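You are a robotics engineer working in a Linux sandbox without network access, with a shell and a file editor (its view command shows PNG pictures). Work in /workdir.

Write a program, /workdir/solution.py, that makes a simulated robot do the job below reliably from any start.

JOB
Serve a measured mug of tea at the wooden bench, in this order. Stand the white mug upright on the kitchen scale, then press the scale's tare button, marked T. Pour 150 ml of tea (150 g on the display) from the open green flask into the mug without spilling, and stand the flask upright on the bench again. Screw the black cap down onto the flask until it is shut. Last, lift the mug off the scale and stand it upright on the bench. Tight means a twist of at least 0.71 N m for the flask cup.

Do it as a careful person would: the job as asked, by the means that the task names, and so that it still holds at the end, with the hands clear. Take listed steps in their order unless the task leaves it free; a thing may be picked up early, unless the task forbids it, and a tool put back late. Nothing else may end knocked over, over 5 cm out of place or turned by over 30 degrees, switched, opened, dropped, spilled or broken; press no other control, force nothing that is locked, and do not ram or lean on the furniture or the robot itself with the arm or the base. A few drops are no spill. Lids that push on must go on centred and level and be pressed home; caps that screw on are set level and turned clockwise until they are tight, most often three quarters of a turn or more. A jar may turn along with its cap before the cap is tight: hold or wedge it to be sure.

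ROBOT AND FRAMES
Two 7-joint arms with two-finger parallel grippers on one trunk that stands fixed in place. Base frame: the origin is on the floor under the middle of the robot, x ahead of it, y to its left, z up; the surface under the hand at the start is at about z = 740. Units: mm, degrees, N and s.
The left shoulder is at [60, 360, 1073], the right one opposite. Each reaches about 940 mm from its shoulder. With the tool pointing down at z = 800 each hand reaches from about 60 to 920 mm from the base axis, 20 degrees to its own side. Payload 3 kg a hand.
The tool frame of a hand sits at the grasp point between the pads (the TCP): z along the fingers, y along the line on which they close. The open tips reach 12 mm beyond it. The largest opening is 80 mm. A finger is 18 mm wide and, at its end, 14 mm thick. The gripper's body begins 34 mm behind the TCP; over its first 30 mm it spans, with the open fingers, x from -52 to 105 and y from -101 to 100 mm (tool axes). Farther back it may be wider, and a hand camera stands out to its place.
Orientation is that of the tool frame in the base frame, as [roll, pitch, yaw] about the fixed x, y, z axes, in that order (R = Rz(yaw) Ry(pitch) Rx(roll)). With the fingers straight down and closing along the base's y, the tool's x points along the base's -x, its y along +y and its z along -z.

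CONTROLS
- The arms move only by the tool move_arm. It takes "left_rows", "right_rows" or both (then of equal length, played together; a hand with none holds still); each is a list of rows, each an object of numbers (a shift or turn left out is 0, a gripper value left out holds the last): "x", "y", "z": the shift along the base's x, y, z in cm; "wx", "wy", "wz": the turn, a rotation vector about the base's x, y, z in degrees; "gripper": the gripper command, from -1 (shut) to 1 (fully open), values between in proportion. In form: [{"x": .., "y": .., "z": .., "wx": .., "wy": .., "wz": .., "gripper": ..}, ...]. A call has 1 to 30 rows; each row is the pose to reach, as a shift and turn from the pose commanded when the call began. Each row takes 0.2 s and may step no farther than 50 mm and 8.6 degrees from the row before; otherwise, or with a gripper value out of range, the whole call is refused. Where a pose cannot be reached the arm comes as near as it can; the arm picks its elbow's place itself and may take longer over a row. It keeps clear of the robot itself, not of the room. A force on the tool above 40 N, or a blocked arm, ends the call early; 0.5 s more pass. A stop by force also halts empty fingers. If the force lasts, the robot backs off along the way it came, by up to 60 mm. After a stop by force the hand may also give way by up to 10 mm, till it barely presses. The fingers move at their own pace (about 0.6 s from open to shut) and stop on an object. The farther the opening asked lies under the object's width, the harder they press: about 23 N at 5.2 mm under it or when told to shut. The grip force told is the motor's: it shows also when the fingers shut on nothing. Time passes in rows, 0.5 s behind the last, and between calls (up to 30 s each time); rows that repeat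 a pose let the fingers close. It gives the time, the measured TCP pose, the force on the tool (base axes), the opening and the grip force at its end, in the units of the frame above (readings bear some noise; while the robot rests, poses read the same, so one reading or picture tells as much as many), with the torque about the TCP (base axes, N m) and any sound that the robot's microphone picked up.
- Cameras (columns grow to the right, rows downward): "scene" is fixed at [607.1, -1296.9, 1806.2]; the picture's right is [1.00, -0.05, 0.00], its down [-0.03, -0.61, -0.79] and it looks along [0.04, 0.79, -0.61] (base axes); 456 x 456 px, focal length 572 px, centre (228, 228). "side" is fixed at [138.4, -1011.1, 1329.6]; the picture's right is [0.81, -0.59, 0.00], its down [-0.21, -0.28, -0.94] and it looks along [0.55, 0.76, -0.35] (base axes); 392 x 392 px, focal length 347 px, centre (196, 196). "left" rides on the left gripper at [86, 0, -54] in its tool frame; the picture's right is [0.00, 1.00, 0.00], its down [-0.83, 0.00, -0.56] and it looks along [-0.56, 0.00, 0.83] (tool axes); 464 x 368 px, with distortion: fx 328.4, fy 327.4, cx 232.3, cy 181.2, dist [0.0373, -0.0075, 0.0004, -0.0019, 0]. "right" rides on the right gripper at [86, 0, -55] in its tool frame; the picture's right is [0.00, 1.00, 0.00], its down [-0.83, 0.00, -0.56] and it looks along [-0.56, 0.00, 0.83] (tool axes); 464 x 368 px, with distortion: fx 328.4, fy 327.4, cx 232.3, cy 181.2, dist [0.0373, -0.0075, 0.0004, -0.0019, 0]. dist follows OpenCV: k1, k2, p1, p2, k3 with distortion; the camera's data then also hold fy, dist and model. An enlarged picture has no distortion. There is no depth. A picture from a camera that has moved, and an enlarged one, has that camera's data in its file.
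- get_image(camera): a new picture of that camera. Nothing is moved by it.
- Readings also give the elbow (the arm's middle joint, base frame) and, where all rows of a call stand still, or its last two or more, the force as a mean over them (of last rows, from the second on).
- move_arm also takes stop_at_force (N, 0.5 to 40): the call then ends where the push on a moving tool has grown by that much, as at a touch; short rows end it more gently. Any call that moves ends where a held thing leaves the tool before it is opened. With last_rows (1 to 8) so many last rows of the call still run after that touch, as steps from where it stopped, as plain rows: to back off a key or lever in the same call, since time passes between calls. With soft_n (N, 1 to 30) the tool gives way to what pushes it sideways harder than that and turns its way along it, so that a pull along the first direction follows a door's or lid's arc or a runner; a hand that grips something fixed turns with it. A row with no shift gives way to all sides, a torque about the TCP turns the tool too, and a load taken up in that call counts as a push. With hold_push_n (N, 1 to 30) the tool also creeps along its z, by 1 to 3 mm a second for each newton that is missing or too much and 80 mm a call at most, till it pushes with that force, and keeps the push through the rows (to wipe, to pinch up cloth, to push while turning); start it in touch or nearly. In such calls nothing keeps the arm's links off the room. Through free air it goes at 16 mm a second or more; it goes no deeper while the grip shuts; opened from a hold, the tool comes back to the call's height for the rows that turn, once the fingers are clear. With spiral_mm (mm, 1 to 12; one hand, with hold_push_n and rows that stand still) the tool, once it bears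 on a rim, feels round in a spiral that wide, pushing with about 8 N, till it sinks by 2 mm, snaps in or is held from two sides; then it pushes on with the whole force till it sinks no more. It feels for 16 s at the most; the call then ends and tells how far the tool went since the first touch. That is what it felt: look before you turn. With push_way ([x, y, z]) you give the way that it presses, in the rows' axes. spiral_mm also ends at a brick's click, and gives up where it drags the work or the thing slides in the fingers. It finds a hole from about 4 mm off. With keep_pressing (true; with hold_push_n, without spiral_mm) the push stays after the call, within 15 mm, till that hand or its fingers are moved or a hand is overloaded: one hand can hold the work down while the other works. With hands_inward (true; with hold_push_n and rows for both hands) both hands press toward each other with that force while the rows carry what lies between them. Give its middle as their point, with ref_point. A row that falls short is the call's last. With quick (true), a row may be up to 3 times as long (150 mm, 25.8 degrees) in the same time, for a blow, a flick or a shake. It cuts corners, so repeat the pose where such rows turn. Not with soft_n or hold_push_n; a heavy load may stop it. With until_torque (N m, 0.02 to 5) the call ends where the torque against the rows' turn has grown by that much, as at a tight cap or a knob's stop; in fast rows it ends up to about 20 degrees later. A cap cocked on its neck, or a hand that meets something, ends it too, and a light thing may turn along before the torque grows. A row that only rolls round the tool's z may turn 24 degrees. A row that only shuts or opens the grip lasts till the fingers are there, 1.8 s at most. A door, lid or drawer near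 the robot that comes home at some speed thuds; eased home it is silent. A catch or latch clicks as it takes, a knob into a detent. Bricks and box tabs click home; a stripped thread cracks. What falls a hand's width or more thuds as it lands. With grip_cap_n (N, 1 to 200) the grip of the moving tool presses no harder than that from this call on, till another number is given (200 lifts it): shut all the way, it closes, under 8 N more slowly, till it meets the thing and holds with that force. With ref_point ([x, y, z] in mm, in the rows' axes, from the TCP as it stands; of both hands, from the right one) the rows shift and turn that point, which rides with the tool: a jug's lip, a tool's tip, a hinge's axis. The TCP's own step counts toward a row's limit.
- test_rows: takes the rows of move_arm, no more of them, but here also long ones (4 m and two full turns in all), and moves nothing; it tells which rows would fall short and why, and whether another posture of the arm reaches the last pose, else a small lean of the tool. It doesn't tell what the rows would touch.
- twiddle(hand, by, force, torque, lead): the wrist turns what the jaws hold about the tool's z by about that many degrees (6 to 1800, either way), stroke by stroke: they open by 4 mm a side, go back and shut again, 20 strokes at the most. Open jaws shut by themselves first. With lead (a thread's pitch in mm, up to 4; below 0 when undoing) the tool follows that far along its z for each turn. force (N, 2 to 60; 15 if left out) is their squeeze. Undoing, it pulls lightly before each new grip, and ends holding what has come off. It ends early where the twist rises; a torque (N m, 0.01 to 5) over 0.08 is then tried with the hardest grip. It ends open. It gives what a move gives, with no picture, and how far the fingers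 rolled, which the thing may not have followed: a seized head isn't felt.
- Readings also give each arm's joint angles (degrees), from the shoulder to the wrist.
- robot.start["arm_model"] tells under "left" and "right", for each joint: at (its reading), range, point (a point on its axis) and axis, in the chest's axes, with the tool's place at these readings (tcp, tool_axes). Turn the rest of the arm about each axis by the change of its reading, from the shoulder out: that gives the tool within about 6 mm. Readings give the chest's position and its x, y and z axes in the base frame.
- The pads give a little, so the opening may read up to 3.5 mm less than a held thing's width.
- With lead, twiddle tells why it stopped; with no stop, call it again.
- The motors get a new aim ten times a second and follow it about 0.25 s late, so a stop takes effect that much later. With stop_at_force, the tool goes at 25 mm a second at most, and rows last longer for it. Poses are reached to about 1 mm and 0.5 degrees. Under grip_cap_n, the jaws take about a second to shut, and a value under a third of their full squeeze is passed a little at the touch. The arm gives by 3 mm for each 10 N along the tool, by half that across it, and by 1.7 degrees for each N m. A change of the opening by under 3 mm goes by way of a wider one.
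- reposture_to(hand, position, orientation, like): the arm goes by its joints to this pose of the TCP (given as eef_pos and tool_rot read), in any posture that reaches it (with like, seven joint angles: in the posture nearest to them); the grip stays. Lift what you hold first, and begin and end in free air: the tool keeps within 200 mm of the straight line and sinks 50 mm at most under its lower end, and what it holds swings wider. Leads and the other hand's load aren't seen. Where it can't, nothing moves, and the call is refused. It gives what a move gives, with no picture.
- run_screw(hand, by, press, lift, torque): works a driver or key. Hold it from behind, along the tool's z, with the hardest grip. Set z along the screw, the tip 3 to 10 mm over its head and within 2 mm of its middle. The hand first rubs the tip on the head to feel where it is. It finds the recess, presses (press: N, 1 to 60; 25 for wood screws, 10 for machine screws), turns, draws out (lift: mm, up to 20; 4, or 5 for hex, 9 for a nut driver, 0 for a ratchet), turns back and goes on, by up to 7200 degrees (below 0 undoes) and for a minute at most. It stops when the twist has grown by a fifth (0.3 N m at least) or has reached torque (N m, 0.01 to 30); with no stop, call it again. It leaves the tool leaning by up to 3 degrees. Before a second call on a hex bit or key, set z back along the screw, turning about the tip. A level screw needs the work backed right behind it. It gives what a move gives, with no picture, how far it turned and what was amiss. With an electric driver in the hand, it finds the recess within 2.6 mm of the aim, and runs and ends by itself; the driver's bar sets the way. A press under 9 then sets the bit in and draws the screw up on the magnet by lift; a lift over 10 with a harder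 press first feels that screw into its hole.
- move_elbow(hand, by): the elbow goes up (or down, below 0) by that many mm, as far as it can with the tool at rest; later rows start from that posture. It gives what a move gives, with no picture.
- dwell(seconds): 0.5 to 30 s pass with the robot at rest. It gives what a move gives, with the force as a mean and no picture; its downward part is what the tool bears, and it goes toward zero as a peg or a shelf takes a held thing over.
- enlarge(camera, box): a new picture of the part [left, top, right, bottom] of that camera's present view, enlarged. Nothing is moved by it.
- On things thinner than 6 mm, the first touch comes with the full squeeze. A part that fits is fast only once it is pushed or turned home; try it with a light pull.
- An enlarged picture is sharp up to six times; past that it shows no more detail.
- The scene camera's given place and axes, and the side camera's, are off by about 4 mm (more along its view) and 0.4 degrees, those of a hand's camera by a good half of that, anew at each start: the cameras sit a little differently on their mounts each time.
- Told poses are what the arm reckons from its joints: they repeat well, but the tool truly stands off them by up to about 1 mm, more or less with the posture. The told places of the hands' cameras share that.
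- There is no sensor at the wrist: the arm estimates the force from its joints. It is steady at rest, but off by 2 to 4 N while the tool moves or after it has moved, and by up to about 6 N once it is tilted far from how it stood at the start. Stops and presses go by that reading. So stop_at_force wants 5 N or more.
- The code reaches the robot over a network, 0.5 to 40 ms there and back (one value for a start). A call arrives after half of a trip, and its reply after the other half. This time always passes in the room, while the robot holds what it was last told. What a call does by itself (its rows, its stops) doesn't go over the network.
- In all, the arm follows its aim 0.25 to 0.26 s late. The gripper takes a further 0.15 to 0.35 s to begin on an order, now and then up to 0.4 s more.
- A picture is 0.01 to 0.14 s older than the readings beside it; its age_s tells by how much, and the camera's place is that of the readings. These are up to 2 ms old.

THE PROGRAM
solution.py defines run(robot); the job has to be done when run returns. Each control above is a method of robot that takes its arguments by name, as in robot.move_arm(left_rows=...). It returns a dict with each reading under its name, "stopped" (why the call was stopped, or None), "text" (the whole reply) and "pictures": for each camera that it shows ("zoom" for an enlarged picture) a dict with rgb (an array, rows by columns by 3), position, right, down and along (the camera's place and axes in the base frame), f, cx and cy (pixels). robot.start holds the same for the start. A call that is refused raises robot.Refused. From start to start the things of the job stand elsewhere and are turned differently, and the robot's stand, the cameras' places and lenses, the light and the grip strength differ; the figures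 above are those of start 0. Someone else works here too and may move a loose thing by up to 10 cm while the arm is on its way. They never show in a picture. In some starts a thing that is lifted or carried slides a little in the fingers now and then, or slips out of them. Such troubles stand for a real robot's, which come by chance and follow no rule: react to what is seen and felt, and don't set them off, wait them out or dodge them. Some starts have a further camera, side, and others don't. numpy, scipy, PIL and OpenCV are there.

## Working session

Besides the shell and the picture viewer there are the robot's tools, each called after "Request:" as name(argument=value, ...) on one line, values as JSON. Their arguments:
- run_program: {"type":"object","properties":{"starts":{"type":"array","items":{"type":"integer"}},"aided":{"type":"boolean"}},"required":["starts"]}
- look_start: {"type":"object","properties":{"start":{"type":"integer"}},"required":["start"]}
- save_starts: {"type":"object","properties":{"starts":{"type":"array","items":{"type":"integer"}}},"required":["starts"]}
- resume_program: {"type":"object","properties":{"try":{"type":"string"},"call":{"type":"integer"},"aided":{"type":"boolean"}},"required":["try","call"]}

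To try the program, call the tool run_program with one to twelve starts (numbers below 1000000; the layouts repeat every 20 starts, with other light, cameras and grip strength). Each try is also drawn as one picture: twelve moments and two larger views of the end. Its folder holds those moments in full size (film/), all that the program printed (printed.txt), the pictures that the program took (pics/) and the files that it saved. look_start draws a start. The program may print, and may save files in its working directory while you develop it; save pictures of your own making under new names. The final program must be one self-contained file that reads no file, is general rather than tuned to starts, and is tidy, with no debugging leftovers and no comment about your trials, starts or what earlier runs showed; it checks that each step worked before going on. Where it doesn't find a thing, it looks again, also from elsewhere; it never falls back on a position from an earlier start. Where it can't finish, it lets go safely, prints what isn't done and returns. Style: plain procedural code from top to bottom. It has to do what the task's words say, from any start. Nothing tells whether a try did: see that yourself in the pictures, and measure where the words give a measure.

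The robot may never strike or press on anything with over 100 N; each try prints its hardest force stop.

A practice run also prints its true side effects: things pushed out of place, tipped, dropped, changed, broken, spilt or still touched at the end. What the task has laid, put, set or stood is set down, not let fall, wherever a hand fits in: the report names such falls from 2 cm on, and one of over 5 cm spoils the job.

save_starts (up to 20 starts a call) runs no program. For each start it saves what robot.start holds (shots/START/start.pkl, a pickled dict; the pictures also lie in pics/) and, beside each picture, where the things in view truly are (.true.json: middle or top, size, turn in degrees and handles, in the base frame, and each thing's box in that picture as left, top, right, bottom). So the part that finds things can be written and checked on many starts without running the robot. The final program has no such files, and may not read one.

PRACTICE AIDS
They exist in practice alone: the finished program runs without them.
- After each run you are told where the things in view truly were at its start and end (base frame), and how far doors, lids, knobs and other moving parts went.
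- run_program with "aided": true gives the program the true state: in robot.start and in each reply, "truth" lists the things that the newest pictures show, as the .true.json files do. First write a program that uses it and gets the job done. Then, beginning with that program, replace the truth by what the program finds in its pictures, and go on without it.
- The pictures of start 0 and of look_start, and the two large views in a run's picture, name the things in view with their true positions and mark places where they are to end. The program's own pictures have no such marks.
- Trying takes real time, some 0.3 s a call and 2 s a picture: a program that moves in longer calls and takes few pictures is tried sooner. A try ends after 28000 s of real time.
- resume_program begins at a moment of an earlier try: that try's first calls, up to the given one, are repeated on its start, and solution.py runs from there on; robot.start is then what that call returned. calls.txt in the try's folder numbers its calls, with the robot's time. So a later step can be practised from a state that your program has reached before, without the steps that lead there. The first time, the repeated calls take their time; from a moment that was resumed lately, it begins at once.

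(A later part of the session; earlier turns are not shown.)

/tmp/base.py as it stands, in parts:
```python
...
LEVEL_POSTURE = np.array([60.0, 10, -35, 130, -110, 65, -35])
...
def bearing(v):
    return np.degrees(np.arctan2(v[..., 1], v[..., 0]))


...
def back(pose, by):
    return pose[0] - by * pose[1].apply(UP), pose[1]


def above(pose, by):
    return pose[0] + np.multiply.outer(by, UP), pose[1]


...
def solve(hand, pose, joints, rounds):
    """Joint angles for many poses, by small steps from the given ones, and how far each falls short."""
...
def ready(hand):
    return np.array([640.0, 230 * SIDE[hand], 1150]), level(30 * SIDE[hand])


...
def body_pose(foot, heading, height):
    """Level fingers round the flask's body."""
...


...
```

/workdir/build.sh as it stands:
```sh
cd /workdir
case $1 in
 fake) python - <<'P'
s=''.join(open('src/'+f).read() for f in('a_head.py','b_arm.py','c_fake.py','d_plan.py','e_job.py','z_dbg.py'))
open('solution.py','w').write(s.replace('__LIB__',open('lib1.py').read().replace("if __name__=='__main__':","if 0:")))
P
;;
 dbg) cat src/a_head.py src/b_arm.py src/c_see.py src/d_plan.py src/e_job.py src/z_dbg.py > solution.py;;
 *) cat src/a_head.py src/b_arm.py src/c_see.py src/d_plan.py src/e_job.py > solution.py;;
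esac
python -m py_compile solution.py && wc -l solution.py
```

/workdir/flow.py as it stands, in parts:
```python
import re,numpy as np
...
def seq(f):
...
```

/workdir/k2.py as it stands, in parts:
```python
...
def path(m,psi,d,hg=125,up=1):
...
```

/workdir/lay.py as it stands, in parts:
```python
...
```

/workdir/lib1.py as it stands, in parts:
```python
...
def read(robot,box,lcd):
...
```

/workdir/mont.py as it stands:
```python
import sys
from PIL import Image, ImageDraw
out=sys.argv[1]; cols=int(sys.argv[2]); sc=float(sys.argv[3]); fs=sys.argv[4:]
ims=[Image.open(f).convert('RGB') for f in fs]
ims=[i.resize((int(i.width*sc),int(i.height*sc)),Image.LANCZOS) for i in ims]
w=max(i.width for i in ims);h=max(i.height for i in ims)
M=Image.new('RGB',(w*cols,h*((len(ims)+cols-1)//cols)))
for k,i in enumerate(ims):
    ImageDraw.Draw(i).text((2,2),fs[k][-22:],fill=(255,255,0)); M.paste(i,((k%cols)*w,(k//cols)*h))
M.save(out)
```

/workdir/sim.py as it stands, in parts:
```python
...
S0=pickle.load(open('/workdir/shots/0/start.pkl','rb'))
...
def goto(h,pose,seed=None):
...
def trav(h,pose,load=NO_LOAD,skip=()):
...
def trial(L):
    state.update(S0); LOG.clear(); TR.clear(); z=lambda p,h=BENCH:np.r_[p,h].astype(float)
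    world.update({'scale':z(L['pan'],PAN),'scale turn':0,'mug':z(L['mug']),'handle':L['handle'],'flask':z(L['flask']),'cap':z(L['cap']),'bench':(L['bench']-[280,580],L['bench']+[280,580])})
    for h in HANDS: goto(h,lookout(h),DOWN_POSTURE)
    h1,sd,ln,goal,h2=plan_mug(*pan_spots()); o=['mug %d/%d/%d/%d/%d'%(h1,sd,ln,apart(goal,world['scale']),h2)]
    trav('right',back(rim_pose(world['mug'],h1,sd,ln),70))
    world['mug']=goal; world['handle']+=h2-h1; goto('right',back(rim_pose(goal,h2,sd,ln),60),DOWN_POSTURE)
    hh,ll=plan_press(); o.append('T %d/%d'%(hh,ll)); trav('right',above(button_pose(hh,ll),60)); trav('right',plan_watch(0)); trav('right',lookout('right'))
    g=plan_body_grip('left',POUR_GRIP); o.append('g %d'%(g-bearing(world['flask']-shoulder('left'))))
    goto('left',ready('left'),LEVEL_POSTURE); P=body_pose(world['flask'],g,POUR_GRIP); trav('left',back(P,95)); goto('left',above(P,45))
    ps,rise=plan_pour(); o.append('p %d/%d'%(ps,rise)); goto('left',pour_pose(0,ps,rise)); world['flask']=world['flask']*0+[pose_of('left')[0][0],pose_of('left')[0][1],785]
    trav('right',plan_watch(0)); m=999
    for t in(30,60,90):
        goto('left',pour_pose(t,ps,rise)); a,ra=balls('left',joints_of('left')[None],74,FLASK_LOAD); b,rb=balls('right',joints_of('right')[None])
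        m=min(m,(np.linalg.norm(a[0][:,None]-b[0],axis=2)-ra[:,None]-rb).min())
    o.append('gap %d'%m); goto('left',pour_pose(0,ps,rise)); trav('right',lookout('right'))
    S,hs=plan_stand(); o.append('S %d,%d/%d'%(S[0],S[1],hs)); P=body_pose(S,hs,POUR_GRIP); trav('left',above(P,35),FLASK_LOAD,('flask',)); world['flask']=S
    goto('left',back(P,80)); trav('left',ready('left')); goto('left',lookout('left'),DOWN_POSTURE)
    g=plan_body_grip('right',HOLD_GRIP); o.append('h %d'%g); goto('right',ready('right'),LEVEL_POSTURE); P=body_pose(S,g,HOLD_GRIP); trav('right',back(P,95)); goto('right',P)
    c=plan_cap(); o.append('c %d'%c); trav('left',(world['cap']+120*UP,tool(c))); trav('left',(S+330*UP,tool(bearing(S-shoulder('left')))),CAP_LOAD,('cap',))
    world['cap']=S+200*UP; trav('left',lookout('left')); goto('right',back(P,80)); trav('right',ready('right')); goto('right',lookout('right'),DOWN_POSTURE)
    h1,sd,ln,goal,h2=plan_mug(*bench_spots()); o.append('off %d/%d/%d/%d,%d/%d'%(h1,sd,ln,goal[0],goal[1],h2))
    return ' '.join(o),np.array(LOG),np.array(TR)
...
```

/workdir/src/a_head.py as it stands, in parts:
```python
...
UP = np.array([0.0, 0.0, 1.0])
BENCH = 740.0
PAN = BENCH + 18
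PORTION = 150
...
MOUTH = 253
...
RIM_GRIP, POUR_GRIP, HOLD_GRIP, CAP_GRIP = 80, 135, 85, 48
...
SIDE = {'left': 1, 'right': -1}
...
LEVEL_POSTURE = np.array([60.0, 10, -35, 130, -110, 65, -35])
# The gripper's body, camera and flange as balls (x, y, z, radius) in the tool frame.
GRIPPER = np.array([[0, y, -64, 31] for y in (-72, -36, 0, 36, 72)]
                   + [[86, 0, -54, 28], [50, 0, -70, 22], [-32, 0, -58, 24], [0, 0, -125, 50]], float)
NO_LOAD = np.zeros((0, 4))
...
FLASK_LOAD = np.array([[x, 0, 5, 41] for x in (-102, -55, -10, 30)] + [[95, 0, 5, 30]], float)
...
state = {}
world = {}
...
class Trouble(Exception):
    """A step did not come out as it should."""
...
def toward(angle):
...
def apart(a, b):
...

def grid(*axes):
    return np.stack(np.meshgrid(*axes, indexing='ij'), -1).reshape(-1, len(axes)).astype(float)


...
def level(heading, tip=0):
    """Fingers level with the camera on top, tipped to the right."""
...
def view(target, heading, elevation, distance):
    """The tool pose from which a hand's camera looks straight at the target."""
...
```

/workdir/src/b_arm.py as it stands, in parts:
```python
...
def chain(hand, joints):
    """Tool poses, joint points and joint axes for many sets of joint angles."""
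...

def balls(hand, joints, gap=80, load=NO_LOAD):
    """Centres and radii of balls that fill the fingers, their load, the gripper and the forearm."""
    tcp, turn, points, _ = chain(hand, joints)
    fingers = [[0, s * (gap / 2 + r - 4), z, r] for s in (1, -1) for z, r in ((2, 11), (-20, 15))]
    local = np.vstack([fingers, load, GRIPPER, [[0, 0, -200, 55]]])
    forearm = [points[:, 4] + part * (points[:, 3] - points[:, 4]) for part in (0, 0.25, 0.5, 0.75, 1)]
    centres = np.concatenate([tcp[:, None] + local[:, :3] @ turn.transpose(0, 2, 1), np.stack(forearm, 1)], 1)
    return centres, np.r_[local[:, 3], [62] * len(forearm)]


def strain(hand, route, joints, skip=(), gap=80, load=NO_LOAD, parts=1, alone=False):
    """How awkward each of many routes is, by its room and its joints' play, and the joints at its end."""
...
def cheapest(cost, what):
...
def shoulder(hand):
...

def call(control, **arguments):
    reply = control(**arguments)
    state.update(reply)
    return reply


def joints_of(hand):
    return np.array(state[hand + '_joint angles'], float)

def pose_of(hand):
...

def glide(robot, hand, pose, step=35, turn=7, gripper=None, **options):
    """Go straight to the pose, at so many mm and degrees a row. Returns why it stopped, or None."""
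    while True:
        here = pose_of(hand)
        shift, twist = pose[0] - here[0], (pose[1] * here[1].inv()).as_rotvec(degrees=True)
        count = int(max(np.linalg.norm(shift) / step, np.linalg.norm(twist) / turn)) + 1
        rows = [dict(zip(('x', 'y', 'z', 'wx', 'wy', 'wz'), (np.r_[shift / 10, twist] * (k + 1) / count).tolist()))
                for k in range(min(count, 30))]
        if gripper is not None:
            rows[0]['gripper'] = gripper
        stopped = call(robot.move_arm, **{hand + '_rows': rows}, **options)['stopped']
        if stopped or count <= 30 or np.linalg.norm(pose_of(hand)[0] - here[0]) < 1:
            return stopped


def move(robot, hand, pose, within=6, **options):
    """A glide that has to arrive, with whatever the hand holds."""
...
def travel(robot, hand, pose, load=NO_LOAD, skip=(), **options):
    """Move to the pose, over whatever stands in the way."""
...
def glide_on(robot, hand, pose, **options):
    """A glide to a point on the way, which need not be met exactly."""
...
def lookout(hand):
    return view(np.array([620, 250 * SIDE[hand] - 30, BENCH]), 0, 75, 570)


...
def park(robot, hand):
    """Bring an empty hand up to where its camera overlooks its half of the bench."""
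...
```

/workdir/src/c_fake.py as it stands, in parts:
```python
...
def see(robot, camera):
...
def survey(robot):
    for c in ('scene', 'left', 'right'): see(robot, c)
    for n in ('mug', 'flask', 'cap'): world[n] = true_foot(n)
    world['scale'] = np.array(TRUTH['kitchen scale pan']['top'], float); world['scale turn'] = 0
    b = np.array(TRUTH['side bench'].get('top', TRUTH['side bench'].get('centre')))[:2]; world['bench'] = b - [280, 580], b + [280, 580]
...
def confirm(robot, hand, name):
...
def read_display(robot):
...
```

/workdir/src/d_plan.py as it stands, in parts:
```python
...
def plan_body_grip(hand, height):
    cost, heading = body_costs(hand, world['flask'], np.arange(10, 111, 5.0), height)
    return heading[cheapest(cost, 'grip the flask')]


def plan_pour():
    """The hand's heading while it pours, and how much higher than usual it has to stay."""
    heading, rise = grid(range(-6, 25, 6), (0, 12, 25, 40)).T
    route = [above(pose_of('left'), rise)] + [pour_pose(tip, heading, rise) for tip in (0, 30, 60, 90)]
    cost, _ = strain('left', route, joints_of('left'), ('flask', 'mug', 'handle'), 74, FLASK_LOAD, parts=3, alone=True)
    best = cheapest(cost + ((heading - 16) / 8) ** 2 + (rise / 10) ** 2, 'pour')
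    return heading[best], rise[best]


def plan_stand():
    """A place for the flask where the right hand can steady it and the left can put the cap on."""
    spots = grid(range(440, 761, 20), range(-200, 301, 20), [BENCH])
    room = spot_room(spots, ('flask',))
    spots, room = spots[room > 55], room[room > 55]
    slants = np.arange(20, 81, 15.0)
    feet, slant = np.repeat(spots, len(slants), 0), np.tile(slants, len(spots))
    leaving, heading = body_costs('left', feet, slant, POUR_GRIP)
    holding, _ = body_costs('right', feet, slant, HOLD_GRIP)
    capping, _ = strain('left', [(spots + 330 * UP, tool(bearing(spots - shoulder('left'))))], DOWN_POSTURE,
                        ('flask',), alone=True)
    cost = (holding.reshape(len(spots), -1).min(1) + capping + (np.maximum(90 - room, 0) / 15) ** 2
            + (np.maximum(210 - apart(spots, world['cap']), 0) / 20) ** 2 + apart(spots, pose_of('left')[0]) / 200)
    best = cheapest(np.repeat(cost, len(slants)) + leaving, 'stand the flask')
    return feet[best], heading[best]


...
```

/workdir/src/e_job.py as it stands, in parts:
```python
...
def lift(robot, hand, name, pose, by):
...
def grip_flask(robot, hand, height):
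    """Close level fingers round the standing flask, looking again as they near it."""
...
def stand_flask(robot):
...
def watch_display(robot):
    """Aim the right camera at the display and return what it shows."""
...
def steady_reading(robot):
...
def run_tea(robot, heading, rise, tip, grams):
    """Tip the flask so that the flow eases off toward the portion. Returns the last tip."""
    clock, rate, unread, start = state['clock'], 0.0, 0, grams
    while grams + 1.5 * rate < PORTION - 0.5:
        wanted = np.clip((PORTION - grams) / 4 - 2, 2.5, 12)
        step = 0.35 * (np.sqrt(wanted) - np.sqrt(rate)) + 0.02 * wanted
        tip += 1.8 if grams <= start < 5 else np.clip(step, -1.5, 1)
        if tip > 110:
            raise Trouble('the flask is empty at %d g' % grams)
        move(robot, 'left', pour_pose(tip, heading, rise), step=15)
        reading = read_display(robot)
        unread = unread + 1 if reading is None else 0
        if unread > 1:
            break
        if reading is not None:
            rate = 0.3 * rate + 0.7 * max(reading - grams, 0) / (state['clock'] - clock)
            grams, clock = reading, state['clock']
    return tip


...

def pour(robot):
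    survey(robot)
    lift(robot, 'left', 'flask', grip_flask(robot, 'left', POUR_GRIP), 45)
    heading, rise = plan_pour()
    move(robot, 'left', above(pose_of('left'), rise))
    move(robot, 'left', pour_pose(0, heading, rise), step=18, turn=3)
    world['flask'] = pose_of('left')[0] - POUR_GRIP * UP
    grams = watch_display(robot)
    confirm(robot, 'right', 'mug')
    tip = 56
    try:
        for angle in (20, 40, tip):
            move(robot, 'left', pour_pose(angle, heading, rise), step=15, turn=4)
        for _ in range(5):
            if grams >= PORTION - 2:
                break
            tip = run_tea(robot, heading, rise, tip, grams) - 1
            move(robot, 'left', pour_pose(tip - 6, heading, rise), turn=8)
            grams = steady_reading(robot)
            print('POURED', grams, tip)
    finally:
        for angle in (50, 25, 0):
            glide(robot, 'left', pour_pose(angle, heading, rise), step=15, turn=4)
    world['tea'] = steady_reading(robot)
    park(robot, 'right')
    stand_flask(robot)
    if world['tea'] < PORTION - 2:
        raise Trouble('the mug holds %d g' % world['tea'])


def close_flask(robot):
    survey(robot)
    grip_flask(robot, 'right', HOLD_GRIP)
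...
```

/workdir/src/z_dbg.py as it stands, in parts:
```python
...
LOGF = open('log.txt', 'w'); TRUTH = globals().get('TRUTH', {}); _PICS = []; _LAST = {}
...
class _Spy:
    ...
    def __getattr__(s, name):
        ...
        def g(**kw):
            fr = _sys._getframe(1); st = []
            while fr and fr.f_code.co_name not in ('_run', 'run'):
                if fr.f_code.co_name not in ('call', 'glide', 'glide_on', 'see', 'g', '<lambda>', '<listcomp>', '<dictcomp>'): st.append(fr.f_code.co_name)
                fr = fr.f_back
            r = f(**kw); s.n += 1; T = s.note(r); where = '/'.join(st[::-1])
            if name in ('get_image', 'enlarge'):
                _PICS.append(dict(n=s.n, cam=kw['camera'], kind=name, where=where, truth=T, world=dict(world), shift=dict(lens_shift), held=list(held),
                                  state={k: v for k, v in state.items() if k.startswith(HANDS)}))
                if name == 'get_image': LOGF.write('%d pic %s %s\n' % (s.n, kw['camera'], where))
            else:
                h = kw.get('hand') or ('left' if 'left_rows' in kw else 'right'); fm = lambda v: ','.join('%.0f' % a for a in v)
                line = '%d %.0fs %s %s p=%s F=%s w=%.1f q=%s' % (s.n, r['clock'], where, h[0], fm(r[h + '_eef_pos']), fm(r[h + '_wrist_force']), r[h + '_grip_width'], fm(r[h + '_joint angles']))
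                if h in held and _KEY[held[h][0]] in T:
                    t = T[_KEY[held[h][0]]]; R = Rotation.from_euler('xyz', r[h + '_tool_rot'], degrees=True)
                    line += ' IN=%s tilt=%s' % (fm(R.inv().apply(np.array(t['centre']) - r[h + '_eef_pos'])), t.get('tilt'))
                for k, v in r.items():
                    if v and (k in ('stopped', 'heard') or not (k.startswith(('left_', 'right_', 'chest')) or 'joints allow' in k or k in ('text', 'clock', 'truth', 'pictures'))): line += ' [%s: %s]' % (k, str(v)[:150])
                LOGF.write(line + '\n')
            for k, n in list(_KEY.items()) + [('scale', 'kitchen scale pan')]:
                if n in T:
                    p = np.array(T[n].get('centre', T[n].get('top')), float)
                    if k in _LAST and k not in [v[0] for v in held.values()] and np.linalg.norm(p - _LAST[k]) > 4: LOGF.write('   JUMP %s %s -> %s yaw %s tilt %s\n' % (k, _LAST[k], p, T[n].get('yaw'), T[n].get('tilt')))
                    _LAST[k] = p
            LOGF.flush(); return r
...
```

```bash
cd /workdir
python - <<'E'
def sub(f,*pairs):
    s=open('src/'+f).read()
    for a,b in zip(pairs[::2],pairs[1::2]):
        assert s.count(a)==1,(f,a,s.count(a)); s=s.replace(a,b)
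    open('src/'+f,'w').write(s)
import inspect; open('ed.py','w').write('''def sub(f,*pairs):
    s=open('/workdir/src/'+f).read()
    for a,b in zip(pairs[::2],pairs[1::2]):
        assert s.count(a)==1,(f,a,s.count(a)); s=s.replace(a,b)
    open('/workdir/src/'+f,'w').write(s)
''') if 0 else None
E
cat > ed.py <<'E'
def sub(f,*pairs):
    s=open('/workdir/src/'+f).read()
    for a,b in zip(pairs[::2],pairs[1::2]):
        assert s.count(a)==1,(f,a,s.count(a)); s=s.replace(a,b)
    open('/workdir/src/'+f,'w').write(s)
def redo(f,name,text):
    import re
    s=open('/workdir/src/'+f).read()
    m=re.search(r'^def '+name+r'\(.*?(?=^\n\n|\Z)',s,re.S|re.M); assert m,name
    open('/workdir/src/'+f,'w').write(s[:m.start()]+text.lstrip('\n')+s[m.end():])
E
python - <<'E'
from ed import *
sub('a_head.py',"""# The gripper's body, camera and flange as balls""","""# The gripper's body, camera and wrist as balls""",
"""[-32, 0, -58, 24], [0, 0, -125, 50]], float)""","""[-32, 0, -58, 24]]
                   + [[x, 0, -125, 42] for x in (-40, 0, 40)] + [[0, 0, -185, 55], [0, 0, -245, 50]], float)
# The forearm as balls (part of the way from wrist to elbow, offset along the wrist's axis, radius).
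FOREARM = np.array([[0, 0, 56], [0, 75, 56], [0.18, 80, 48], [0.36, 55, 52], [0.55, 0, 62], [0.8, 0, 70], [1, 0, 80]])""",
"""def grid(""",'''def off_line(points, a, b):
    """Level distance from the points to the stretch between a and b."""
    way = (b - a) * [1, 1, 0]
    part = np.clip(((points - a) * way).sum(-1) / (way * way).sum(-1), 0, 1)
    return apart(points, a + part[..., None] * way)


def grid(''')
redo('b_arm.py','balls','''
def balls(hand, joints, gap=80, load=NO_LOAD):
    """Centres and radii of balls that fill the fingers, their load, the gripper and the forearm."""
    tcp, turn, points, axes = chain(hand, joints)
    fingers = [[0, s * (gap / 2 + r - 4), z, r] for s in (1, -1) for z, r in ((2, 11), (-20, 15))]
    local = np.vstack([fingers, load, GRIPPER])
    forearm = points[:, 4:5] + FOREARM[:, :1] * (points[:, 3:4] - points[:, 4:5]) + FOREARM[:, 1:2] * axes[:, 5:6]
    centres = np.concatenate([tcp[:, None] + local[:, :3] @ turn.transpose(0, 2, 1), forearm], 1)
    return centres, np.r_[local[:, 3], FOREARM[:, 2]]
''')
redo('b_arm.py','call','''
def call(control, **arguments):
    """Use a control and keep its readings; a link that leant on something counts as a stop."""
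    reply = control(**arguments)
    leaning = [line for line in reply['text'].splitlines() if 'leant on' in line]
    state.update(reply, stopped=reply['stopped'] or '; '.join(leaning))
    return state
''')
sub('b_arm.py',"""gripper=None, **options):
    \"\"\"Go straight to the pose, at so many mm and degrees a row. Returns why it stopped, or None.\"\"\"
    while True:
        here = pose_of(hand)
""","""gripper=None, start=None, **options):
    \"\"\"Go straight to the pose, at so many mm and degrees a row. Returns why it stopped, if it did.\"\"\"
    while True:
        here, start = start or pose_of(hand), None
""",
"view(np.array([620, 250 * SIDE[hand] - 30, BENCH]), 0, 75, 570)","view(np.array([670, 230 * SIDE[hand] - 30, BENCH]), 0, 72, 590)")
redo('d_plan.py','pour_pose','''
def pour_pose(tip, heading, foot_rise, hand_rise):
    """The flask tipped toward the mug, with its lip over the mug once the tea can reach it."""
    turn = level(heading, tip)
    lip = turn.apply([MOUTH - POUR_GRIP, 25, 5])
    place = world['mug'] + toward(heading + 90) * (14 + np.interp(tip, [0, 30, 50, 60], [115, 50, 10, 0])) - lip
    for_foot = 27 + POUR_GRIP * np.cos(np.radians(tip)) + 38 * np.sin(np.radians(tip)) + foot_rise
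    place[..., 2] = PAN + np.maximum(np.maximum(for_foot, 127 + hand_rise), 122 - lip[..., 2])
    return place, turn
''')
redo('d_plan.py','plan_pour','''
def plan_pour():
    """The hand's heading while it pours, and how far the flask's foot and the hand must rise to clear the cap."""
    styles = grid(range(-6, 25, 6), (0, 25, 50), (0, 12, 25, 40))
    route = [pour_pose(tip, *styles.T) for tip in (0, 30, 60, 90)]
    cost, _ = strain('left', route, joints_of('left'), ('flask', 'mug', 'handle'), 74, FLASK_LOAD, parts=3, alone=True)
    return styles[cheapest(cost + (((styles - [16, 0, 0]) / [8, 30, 10]) ** 2).sum(1), 'pour')]
''')
sub('d_plan.py',"""    cost = (holding.reshape(len(spots), -1).min(1) + capping + (np.maximum(90 - room, 0) / 15) ** 2
            + (np.maximum(210 - apart(spots, world['cap']), 0) / 20) ** 2 + apart(spots, pose_of('left')[0]) / 200)
""","""    from_cap = off_line(world['cap'], spots, spots - [300, 0, 0])
    from_mug_arm = off_line(spots, shoulder('right'), world['mug'])
    cost = (holding.reshape(len(spots), -1).min(1) + capping + (np.maximum(90 - room, 0) / 15) ** 2
            + (np.maximum(230 - from_cap, 0) / 20) ** 2 + (np.maximum(260 - from_mug_arm, 0) / 30) ** 2
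            + apart(spots, pose_of('left')[0]) / 200)
""","spots = grid(range(440, 761, 20), range(-200, 301, 20), [BENCH])","spots = grid(range(440, 781, 20), range(-100, 341, 20), [BENCH])",
"np.arange(10, 111, 5.0)","np.arange(-20, 111, 5.0)")
redo('e_job.py','run_tea','''
def run_tea(robot, style, tip, grams):
    """Tip the flask on in small steps so that the flow eases off toward the portion. Returns the last tip."""
    clock, rate, step, unread = state['clock'], 0.0, 0.0, 0
    while grams + 0.7 * rate < PORTION - 0.5 and unread < 2:
        wanted = np.clip((PORTION - grams) / 4 - 2, 2, 10)
        step = np.clip(0.5 * (np.cbrt(wanted) - np.cbrt(rate)) + 0.023 * wanted - 0.4 * step, -1, 0.8)
        step = 0 if unread else 1.5 if grams < 2 else step
        if tip > 110:
            raise Trouble('the flask is empty at %d g' % grams)
        glide_on(robot, 'left', pour_pose(tip + step, *style), start=pour_pose(tip, *style))
        tip += step
        reading = read_display(robot)
        unread = unread + 1 if reading is None else 0
        if not unread:
            rate = 0.45 * rate + 0.55 * max(reading - grams, 0) / (state['clock'] - clock)
            grams, clock = reading, state['clock']
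    return tip
''')
redo('e_job.py','pour','''
def pour(robot):
    survey(robot)
    lift(robot, 'left', 'flask', grip_flask(robot, 'left', POUR_GRIP), 45)
    style = plan_pour()
    travel(robot, 'left', pour_pose(0, *style), FLASK_LOAD, ('flask',), step=18, turn=3)
    world['flask'] = pose_of('left')[0] - POUR_GRIP * UP
    grams = watch_display(robot)
    confirm(robot, 'right', 'mug')
    see(robot, 'left')
    tip = 60
    try:
        for angle in (20, 40, tip):
            move(robot, 'left', pour_pose(angle, *style), step=15, turn=4)
        see(robot, 'left'); see(robot, 'right')
        for _ in range(5):
            if grams >= PORTION - 3:
                break
            move(robot, 'left', pour_pose(tip, *style), turn=0.7)
            tip = run_tea(robot, style, tip, grams) - 1.5
            move(robot, 'left', pour_pose(tip - 4, *style))
            grams = steady_reading(robot)
            print('POURED', grams, tip)
    finally:
        for angle in (50, 25, 0):
            glide(robot, 'left', pour_pose(angle, *style), step=15, turn=4)
    world['tea'] = steady_reading(robot)
    park(robot, 'right')
    stand_flask(robot)
    if world['tea'] < PORTION - 3:
        raise Trouble('the mug holds %d g' % world['tea'])
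''')
sub('c_fake.py',"for c in ('scene', 'left', 'right'): see(robot, c)","for c in ('left', 'right') + (() if world else ('scene',)): see(robot, c)")
sub('z_dbg.py',"""                LOGF.write(line + '\\n')""","""                line += ''.join(' {%s}' % l for l in r['text'].splitlines() if ':' not in l and l.strip())
                LOGF.write(line + '\\n')""",
"_PICS.append(dict(n=s.n,","_PICS.append(dict(n=s.n, pic=list(r['pictures'].values())[0] if name == 'get_image' or s.n % 4 == 0 else None,")
s=open('sim.py').read()
s=s.replace("""ps,rise=plan_pour(); o.append('p %d/%d'%(ps,rise)); goto('left',pour_pose(0,ps,rise));""","""sty=plan_pour(); o.append('p %d/%d/%d'%tuple(sty)); trav('left',pour_pose(0,*sty),FLASK_LOAD,('flask',));""").replace("ps,rise)","*sty)")
open('sim.py','w').write(s)
E
sh build.sh fake; (OMP_NUM_THREADS=1 python sim.py 0 10 > /tmp/a & OMP_NUM_THREADS=1 python sim.py 10 20 > /tmp/b; wait; cat /tmp/a /tmp/b)
```

```text
964 solution.py
0 mug -7/1/10/0/55 T 0/10 g 40 p 18/0/0 gap 38 S 540,100/21 h 3 c -6 off 45/1/10/760,-240/9 | 2 1 0 0 0 2 54 48 1 4 | 0 1 0 0 0 0 0 1 0 0 43 0 2 0 43 | 5.7s
1 mug 30/-1/36/12/4 T 60/18 g 40 p 18/0/0 gap 73 S 600,100/9 h 0 c -5 off 0/-1/36/760,-280/6 | 10 2 0 0 0 2 51 48 0 9 | 0 2 0 0 0 0 0 0 0 0 43 0 2 0 43 | 6.3s
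2 mug -4/1/0/0/25 T 0/10 g 40 p 18/0/0 gap 43 S 740,60/-3 h -8 c -56 off 45/1/0/640,-320/3 | 1 2 2 0 0 3 58 48 4 3 | 0 1 1 1 0 0 0 0 0 0 43 0 2 0 43 | 6.7s
3 mug 0/1/28/0/62 T 60/18 g 40 p 18/0/0 gap 40 S 600,40/4 h -3 c -10 off 37/1/28/760,-320/3 | 8 2 1 0 0 1 51 48 0 8 | 0 1 0 0 0 0 1 1 0 0 43 0 2 0 43 | 6.3s
4 mug 51/-1/10/0/-12 T 60/10 g 35 p 18/0/0 gap 79 S 600,80/7 h 0 c -5 off -2/-1/10/760,-320/3 | 2 1 1 1 0 2 49 48 0 4 | 0 1 0 0 0 0 0 0 0 0 43 0 2 0 43 | 4.8s
5 mug 0/-1/0/0/14 T 0/10 g 50 p 18/0/0 gap 85 S 560,40/2 h -1 c -11 off 14/-1/0/760,-400/-3 | 1 1 1 1 1 2 50 48 1 3 | 0 1 0 0 1 0 0 0 0 0 43 0 2 0 43 | 6.2s
6 mug -1/1/0/12/47 T 0/18 g 40 p 18/0/0 gap 70 S 440,-20/5 h -3 c -53 off 37/1/0/680,-400/-3 | 3 2 1 0 0 2 53 48 3 3 | 0 1 0 0 0 0 0 0 0 0 43 1 2 0 43 | 6.7s
7 mug 11/-1/0/0/15 T 60/10 g 40 p 18/0/0 gap 33 S 540,160/27 h 7 c -1 off 10/-1/0/680,-240/10 | 1 1 0 0 0 2 55 48 1 3 | 0 1 0 0 0 0 0 1 0 0 43 0 2 0 43 | 4.9s
8 mug -30/1/0/0/33 T 0/10 g 40 p 18/0/0 gap 69 S 560,80/5 h 1 c -6 off 18/1/0/760,-320/3 | 1 1 1 0 0 2 49 48 1 3 | 0 1 0 0 0 0 0 0 0 0 43 0 2 0 43 | 5.8s
9 mug 13/1/0/0/21 T 60/10 g 40 p 18/0/0 gap 59 S 580,60/5 h -1 c -10 off 1/-1/0/720,-320/3 | 1 1 1 0 0 2 56 48 0 3 | 0 1 0 0 0 0 0 0 0 0 43 0 2 0 43 | 6.2s
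10 mug -6/1/0/0/53 T 0/10 g 40 p 18/0/0 gap 49 S 560,120/24 h 3 c -1 off 63/1/0/760,-280/6 | 1 1 0 0 0 2 50 48 1 4 | 0 1 0 0 0 0 0 0 0 0 43 0 2 0 43 | 5.7s
11 mug -2/-1/0/0/10 T 60/10 g 70 p 18/0/0 gap 44 S 540,100/21 h 3 c -6 off 5/-1/0/720,-280/6 | 1 1 0 4 0 2 53 48 1 3 | 0 1 0 0 2 1 0 0 0 0 43 0 2 0 43 | 5.0s
12 mug 44/1/36/11/53 T 0/18 g 40 p 18/0/0 gap 49 S 540,120/23 h 4 c -1 off 43/1/36/760,-240/9 | 14 2 0 0 0 2 50 48 1 12 | 0 2 0 0 0 0 0 0 0 0 43 0 2 0 43 | 6.3s
13 mug -3/-1/0/0/23 T 60/10 g 50 p 18/0/0 gap 50 S 520,120/22 h 6 c -1 off 23/-1/0/760,-280/6 | 0 1 0 1 0 2 50 48 1 3 | 0 1 0 0 0 0 0 0 0 0 43 0 2 0 43 | 5.8s
14 mug -6/-1/0/0/24 T 60/10 g 55 p 18/0/0 gap 57 S 540,80/19 h 2 c -11 off 24/-1/0/640,-320/3 | 0 1 1 1 0 2 57 48 1 2 | 0 1 0 0 0 0 0 0 0 0 43 0 2 0 43 | 5.2s
15 mug 9/-1/0/0/11 T 0/10 g 40 p 18/0/0 gap 43 S 660,40/6 h -6 c -6 off 11/-1/0/760,-440/-6 | 1 1 1 0 0 1 49 48 1 3 | 0 1 0 0 0 0 0 0 0 0 43 0 2 0 43 | 6.2s
16 mug -14/1/0/0/29 T 0/10 g 45 p 18/0/0 gap 34 S 500,160/25 h 9 c -1 off 29/1/0/680,-240/10 | 0 3 0 0 0 2 52 48 1 3 | 0 2 2 0 0 0 0 1 0 0 43 0 2 0 43 | 6.8s
17 mug -4/-1/0/0/25 T 60/10 g 40 p 18/0/0 gap 45 S 580,120/10 h 2 c -5 off 25/-1/0/720,-280/6 | 1 1 0 0 0 2 55 48 0 3 | 0 1 0 0 0 0 0 0 0 0 43 0 2 0 43 | 6.6s
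18 mug -2/1/10/0/32 T 0/10 g 40 p 18/0/0 gap 83 S 680,100/12 h -3 c 0 off 17/1/10/760,-360/0 | 1 1 1 0 1 2 49 48 0 4 | 0 1 0 0 0 0 0 0 0 0 43 0 2 0 43 | 6.6s
19 mug 2/1/10/0/26 T 60/10 g 75 p 18/0/0 gap 44 S 440,80/13 h 9 c 5 off 6/1/0/680,-280/7 | 1 1 0 4 1 2 52 48 6 3 | 0 1 0 0 0 0 0 0 0 1 43 5 5 0 43 | 7.2s
```

```bash
cd /workdir; cat > /tmp/t.py <<'E'
import sys; sys.path.insert(0,'/workdir')
from sim import *
state.update(S0)
start,_=solve('right',ready('right'),LEVEL_POSTURE[None],30)
for S in([580,80,740.],[680,40,740.],[540,160,740]):
  S=np.array(S)
  for hg in(85,100,115):
    o=[]
    for slant in(0,10,20,30,40,50):
        hd=bearing(S-[60,-360,0])-slant; P=body_pose(S,hd,hg); q=start
        for pose in(above(back(P,95),130),back(P,95),P): q,e=solve('right',pose,q,15)
        c,r=balls('right',q); low=c[0,:,2]-r-740; k=low.argmin(); o.append('%d:%d(%d,q5 %d q6 %d)'%(slant,low.min(),c[0,k,0],q[0,4],q[0,5]))
    print(S[:2],hg,' '.join(o))
E
python /tmp/t.py; python mont.py pics/m.png 2 1.6 runs/010_start20/film/08* runs/008_start0/film/10*
```

```text
[580.  80.] 85 0:3(480,q5 -162 q6 66) 10:3(467,q5 -154 q6 65) 20:3(458,q5 -142 q6 63) 30:3(452,q5 -129 q6 63) 40:3(450,q5 -115 q6 65) 50:3(451,q5 -103 q6 69)
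[580.  80.] 100 0:18(480,q5 -162 q6 65) 10:18(467,q5 -155 q6 64) 20:17(458,q5 -142 q6 63) 30:18(452,q5 -129 q6 63) 40:18(450,q5 -116 q6 65) 50:18(451,q5 -103 q6 69)
[580.  80.] 115 0:33(480,q5 -163 q6 64) 10:33(467,q5 -156 q6 63) 20:32(458,q5 -143 q6 62) 30:33(452,q5 -129 q6 62) 40:33(450,q5 -116 q6 65) 50:33(451,q5 -103 q6 68)
[680.  40.] 85 0:3(570,q5 -161 q6 59) 10:3(560,q5 -153 q6 57) 20:3(553,q5 -140 q6 55) 30:3(550,q5 -126 q6 56) 40:3(551,q5 -112 q6 59) 50:3(555,q5 -98 q6 63)
[680.  40.] 100 0:18(570,q5 -162 q6 58) 10:18(560,q5 -154 q6 56) 20:18(553,q5 -140 q6 55) 30:18(550,q5 -126 q6 56) 40:18(551,q5 -112 q6 58) 50:18(555,q5 -99 q6 63)
[680.  40.] 115 0:33(570,q5 -163 q6 57) 10:33(560,q5 -155 q6 55) 20:33(553,q5 -141 q6 54) 30:33(550,q5 -127 q6 55) 40:33(551,q5 -112 q6 58) 50:33(555,q5 -99 q6 62)
[540 160] 85 0:3(451,q5 -162 q6 63) 10:3(436,q5 -155 q6 62) 20:3(424,q5 -143 q6 61) 30:3(415,q5 -129 q6 62) 40:3(411,q5 -116 q6 65) 50:3(410,q5 -104 q6 69)
[540 160] 100 0:18(451,q5 -163 q6 62) 10:18(436,q5 -156 q6 61) 20:18(424,q5 -143 q6 61) 30:18(415,q5 -130 q6 62) 40:18(411,q5 -116 q6 64) 50:18(410,q5 -104 q6 69)
[540 160] 115 0:33(451,q5 -163 q6 61) 10:33(436,q5 -157 q6 61) 20:33(424,q5 -143 q6 60) 30:33(415,q5 -130 q6 61) 40:33(411,q5 -117 q6 64) 50:33(410,q5 -104 q6 68)
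```

View /workdir/pics/m.png

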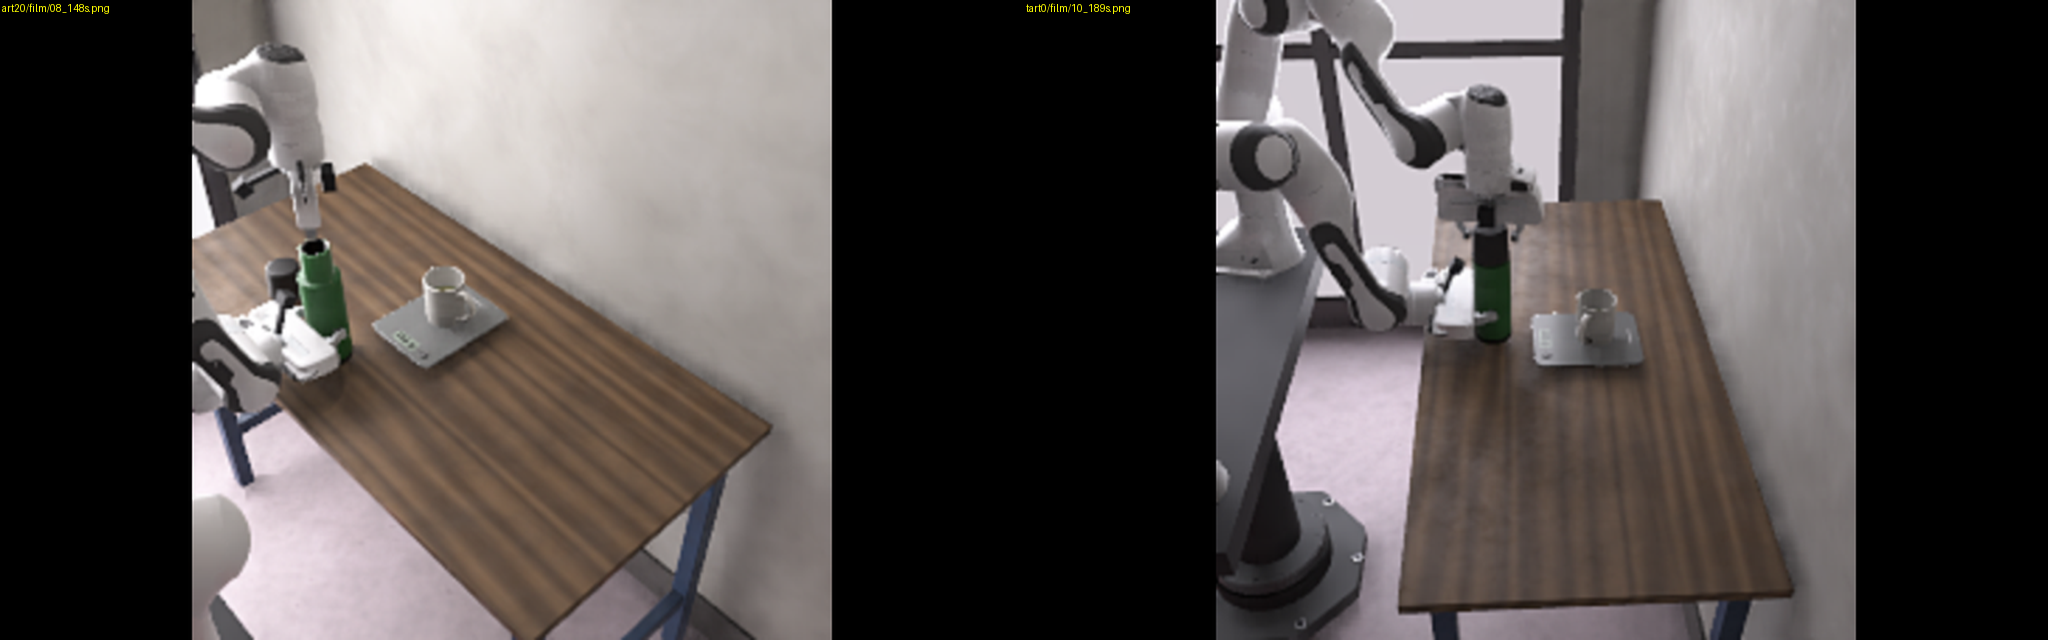

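```bash
cd /workdir; python - <<'E'
from ed import *
sub('a_head.py',"[[x, 0, -125, 42] for x in (-40, 0, 40)] + [[0, 0, -185, 55], [0, 0, -245, 50]]","[[0, y, -120, 46] for y in (-40, 0, 40)] + [[0, 0, -185, 54], [0, 0, -245, 50]]","offset along the wrist's axis","inward offset")
sub('b_arm.py',"""    forearm = points[:, 4:5] + FOREARM[:, :1] * (points[:, 3:4] - points[:, 4:5]) + FOREARM[:, 1:2] * axes[:, 5:6]
""","""    wrist, elbow, inward = points[:, 4:5], points[:, 3:4], -SIDE[hand] * axes[:, 5:6]
    forearm = wrist + FOREARM[:, :1] * (elbow - wrist) + FOREARM[:, 1:2] * inward
""")
E
sh build.sh fake; (OMP_NUM_THREADS=1 python sim.py 0 10 6 > /tmp/a & OMP_NUM_THREADS=1 python sim.py 10 20 6 > /tmp/b; wait; cat /tmp/a /tmp/b | grep -v bench)
```

```text
965 solution.py
0 mug -7/1/10/0/55 T 0/10 g 40 p 18/0/0 gap 70 S 540,100/21 h 3 c -6 off 45/1/10/760,-240/9 | 2 1 0 0 0 0 7 1 1 4 | 0 1 0 0 0 0 0 0 0 0 1 0 2 0 1 | 5.5s
1 mug 30/-1/36/12/4 T 60/18 g 40 p 18/0/0 gap 95 S 600,100/9 h 0 c -5 off 0/-1/36/760,-280/6 | 10 2 0 0 0 0 4 1 0 9 | 0 2 0 0 0 0 0 0 0 0 1 0 2 0 1 | 5.7s
2 mug -4/1/0/0/25 T 0/10 g 40 p 18/0/0 gap 80 S 540,80/19 h 2 c -11 off 45/1/0/640,-320/3 | 1 2 2 0 0 2 12 1 1 3 | 0 1 1 1 0 0 1 1 0 0 1 0 2 0 1 | 6.8s
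3 mug 0/1/28/0/62 T 60/18 g 40 p 18/0/0 gap 99 S 600,40/4 h -3 c -10 off 37/1/28/760,-320/3 | 8 2 1 0 0 1 4 1 0 8 | 0 1 0 0 0 0 0 0 0 0 1 0 2 0 1 | 6.2s
7 mug 11/-1/0/0/15 T 60/10 g 40 p 18/0/0 gap 67 S 540,160/27 h 7 c -1 off 10/-1/0/680,-240/10 | 1 1 0 0 0 0 8 1 1 3 | 0 1 0 0 0 0 0 0 0 0 1 0 2 0 1 | 6.1s
9 mug 13/1/0/0/21 T 60/10 g 40 p 18/0/0 gap 85 S 580,60/5 h -1 c -10 off 1/-1/0/720,-320/3 | 1 1 1 0 0 1 9 1 0 3 | 0 1 0 0 0 0 0 0 0 0 1 0 2 0 1 | 4.6s
11 mug -2/-1/0/0/10 T 60/10 g 65 p 18/0/0 gap 75 S 540,100/21 h 3 c -6 off 5/-1/0/720,-280/6 | 1 1 0 3 0 0 6 1 1 3 | 0 1 0 0 0 1 0 0 0 0 1 0 2 0 1 | 6.5s
12 mug 44/1/36/11/53 T 0/18 g 40 p 18/0/0 gap 77 S 540,120/23 h 4 c -1 off 43/1/36/760,-240/9 | 14 2 0 0 0 0 3 1 1 12 | 0 2 0 0 0 0 0 0 0 0 1 0 2 0 1 | 6.1s
14 mug -6/-1/0/0/24 T 60/10 g 55 p 18/0/0 gap 81 S 540,80/19 h 2 c -11 off 24/-1/0/640,-320/3 | 0 1 1 1 0 1 10 1 1 2 | 0 1 0 0 0 0 0 0 0 0 1 0 2 0 1 | 5.6s
17 mug -4/-1/0/0/25 T 60/10 g 40 p 18/0/0 gap 76 S 580,120/10 h 2 c -5 off 25/-1/0/720,-280/6 | 1 1 0 0 0 0 8 1 1 3 | 0 1 0 0 0 0 0 0 0 0 1 0 2 0 1 | 7.2s
19 mug -17/1/0/0/26 T 60/10 g 60 p 18/0/0 gap 75 S 440,80/13 h 9 c 5 off 26/1/0/680,-280/7 | 0 1 0 4 0 0 5 1 6 3 | 0 1 0 0 1 0 0 0 0 1 1 5 5 0 1 | 7.7s
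```

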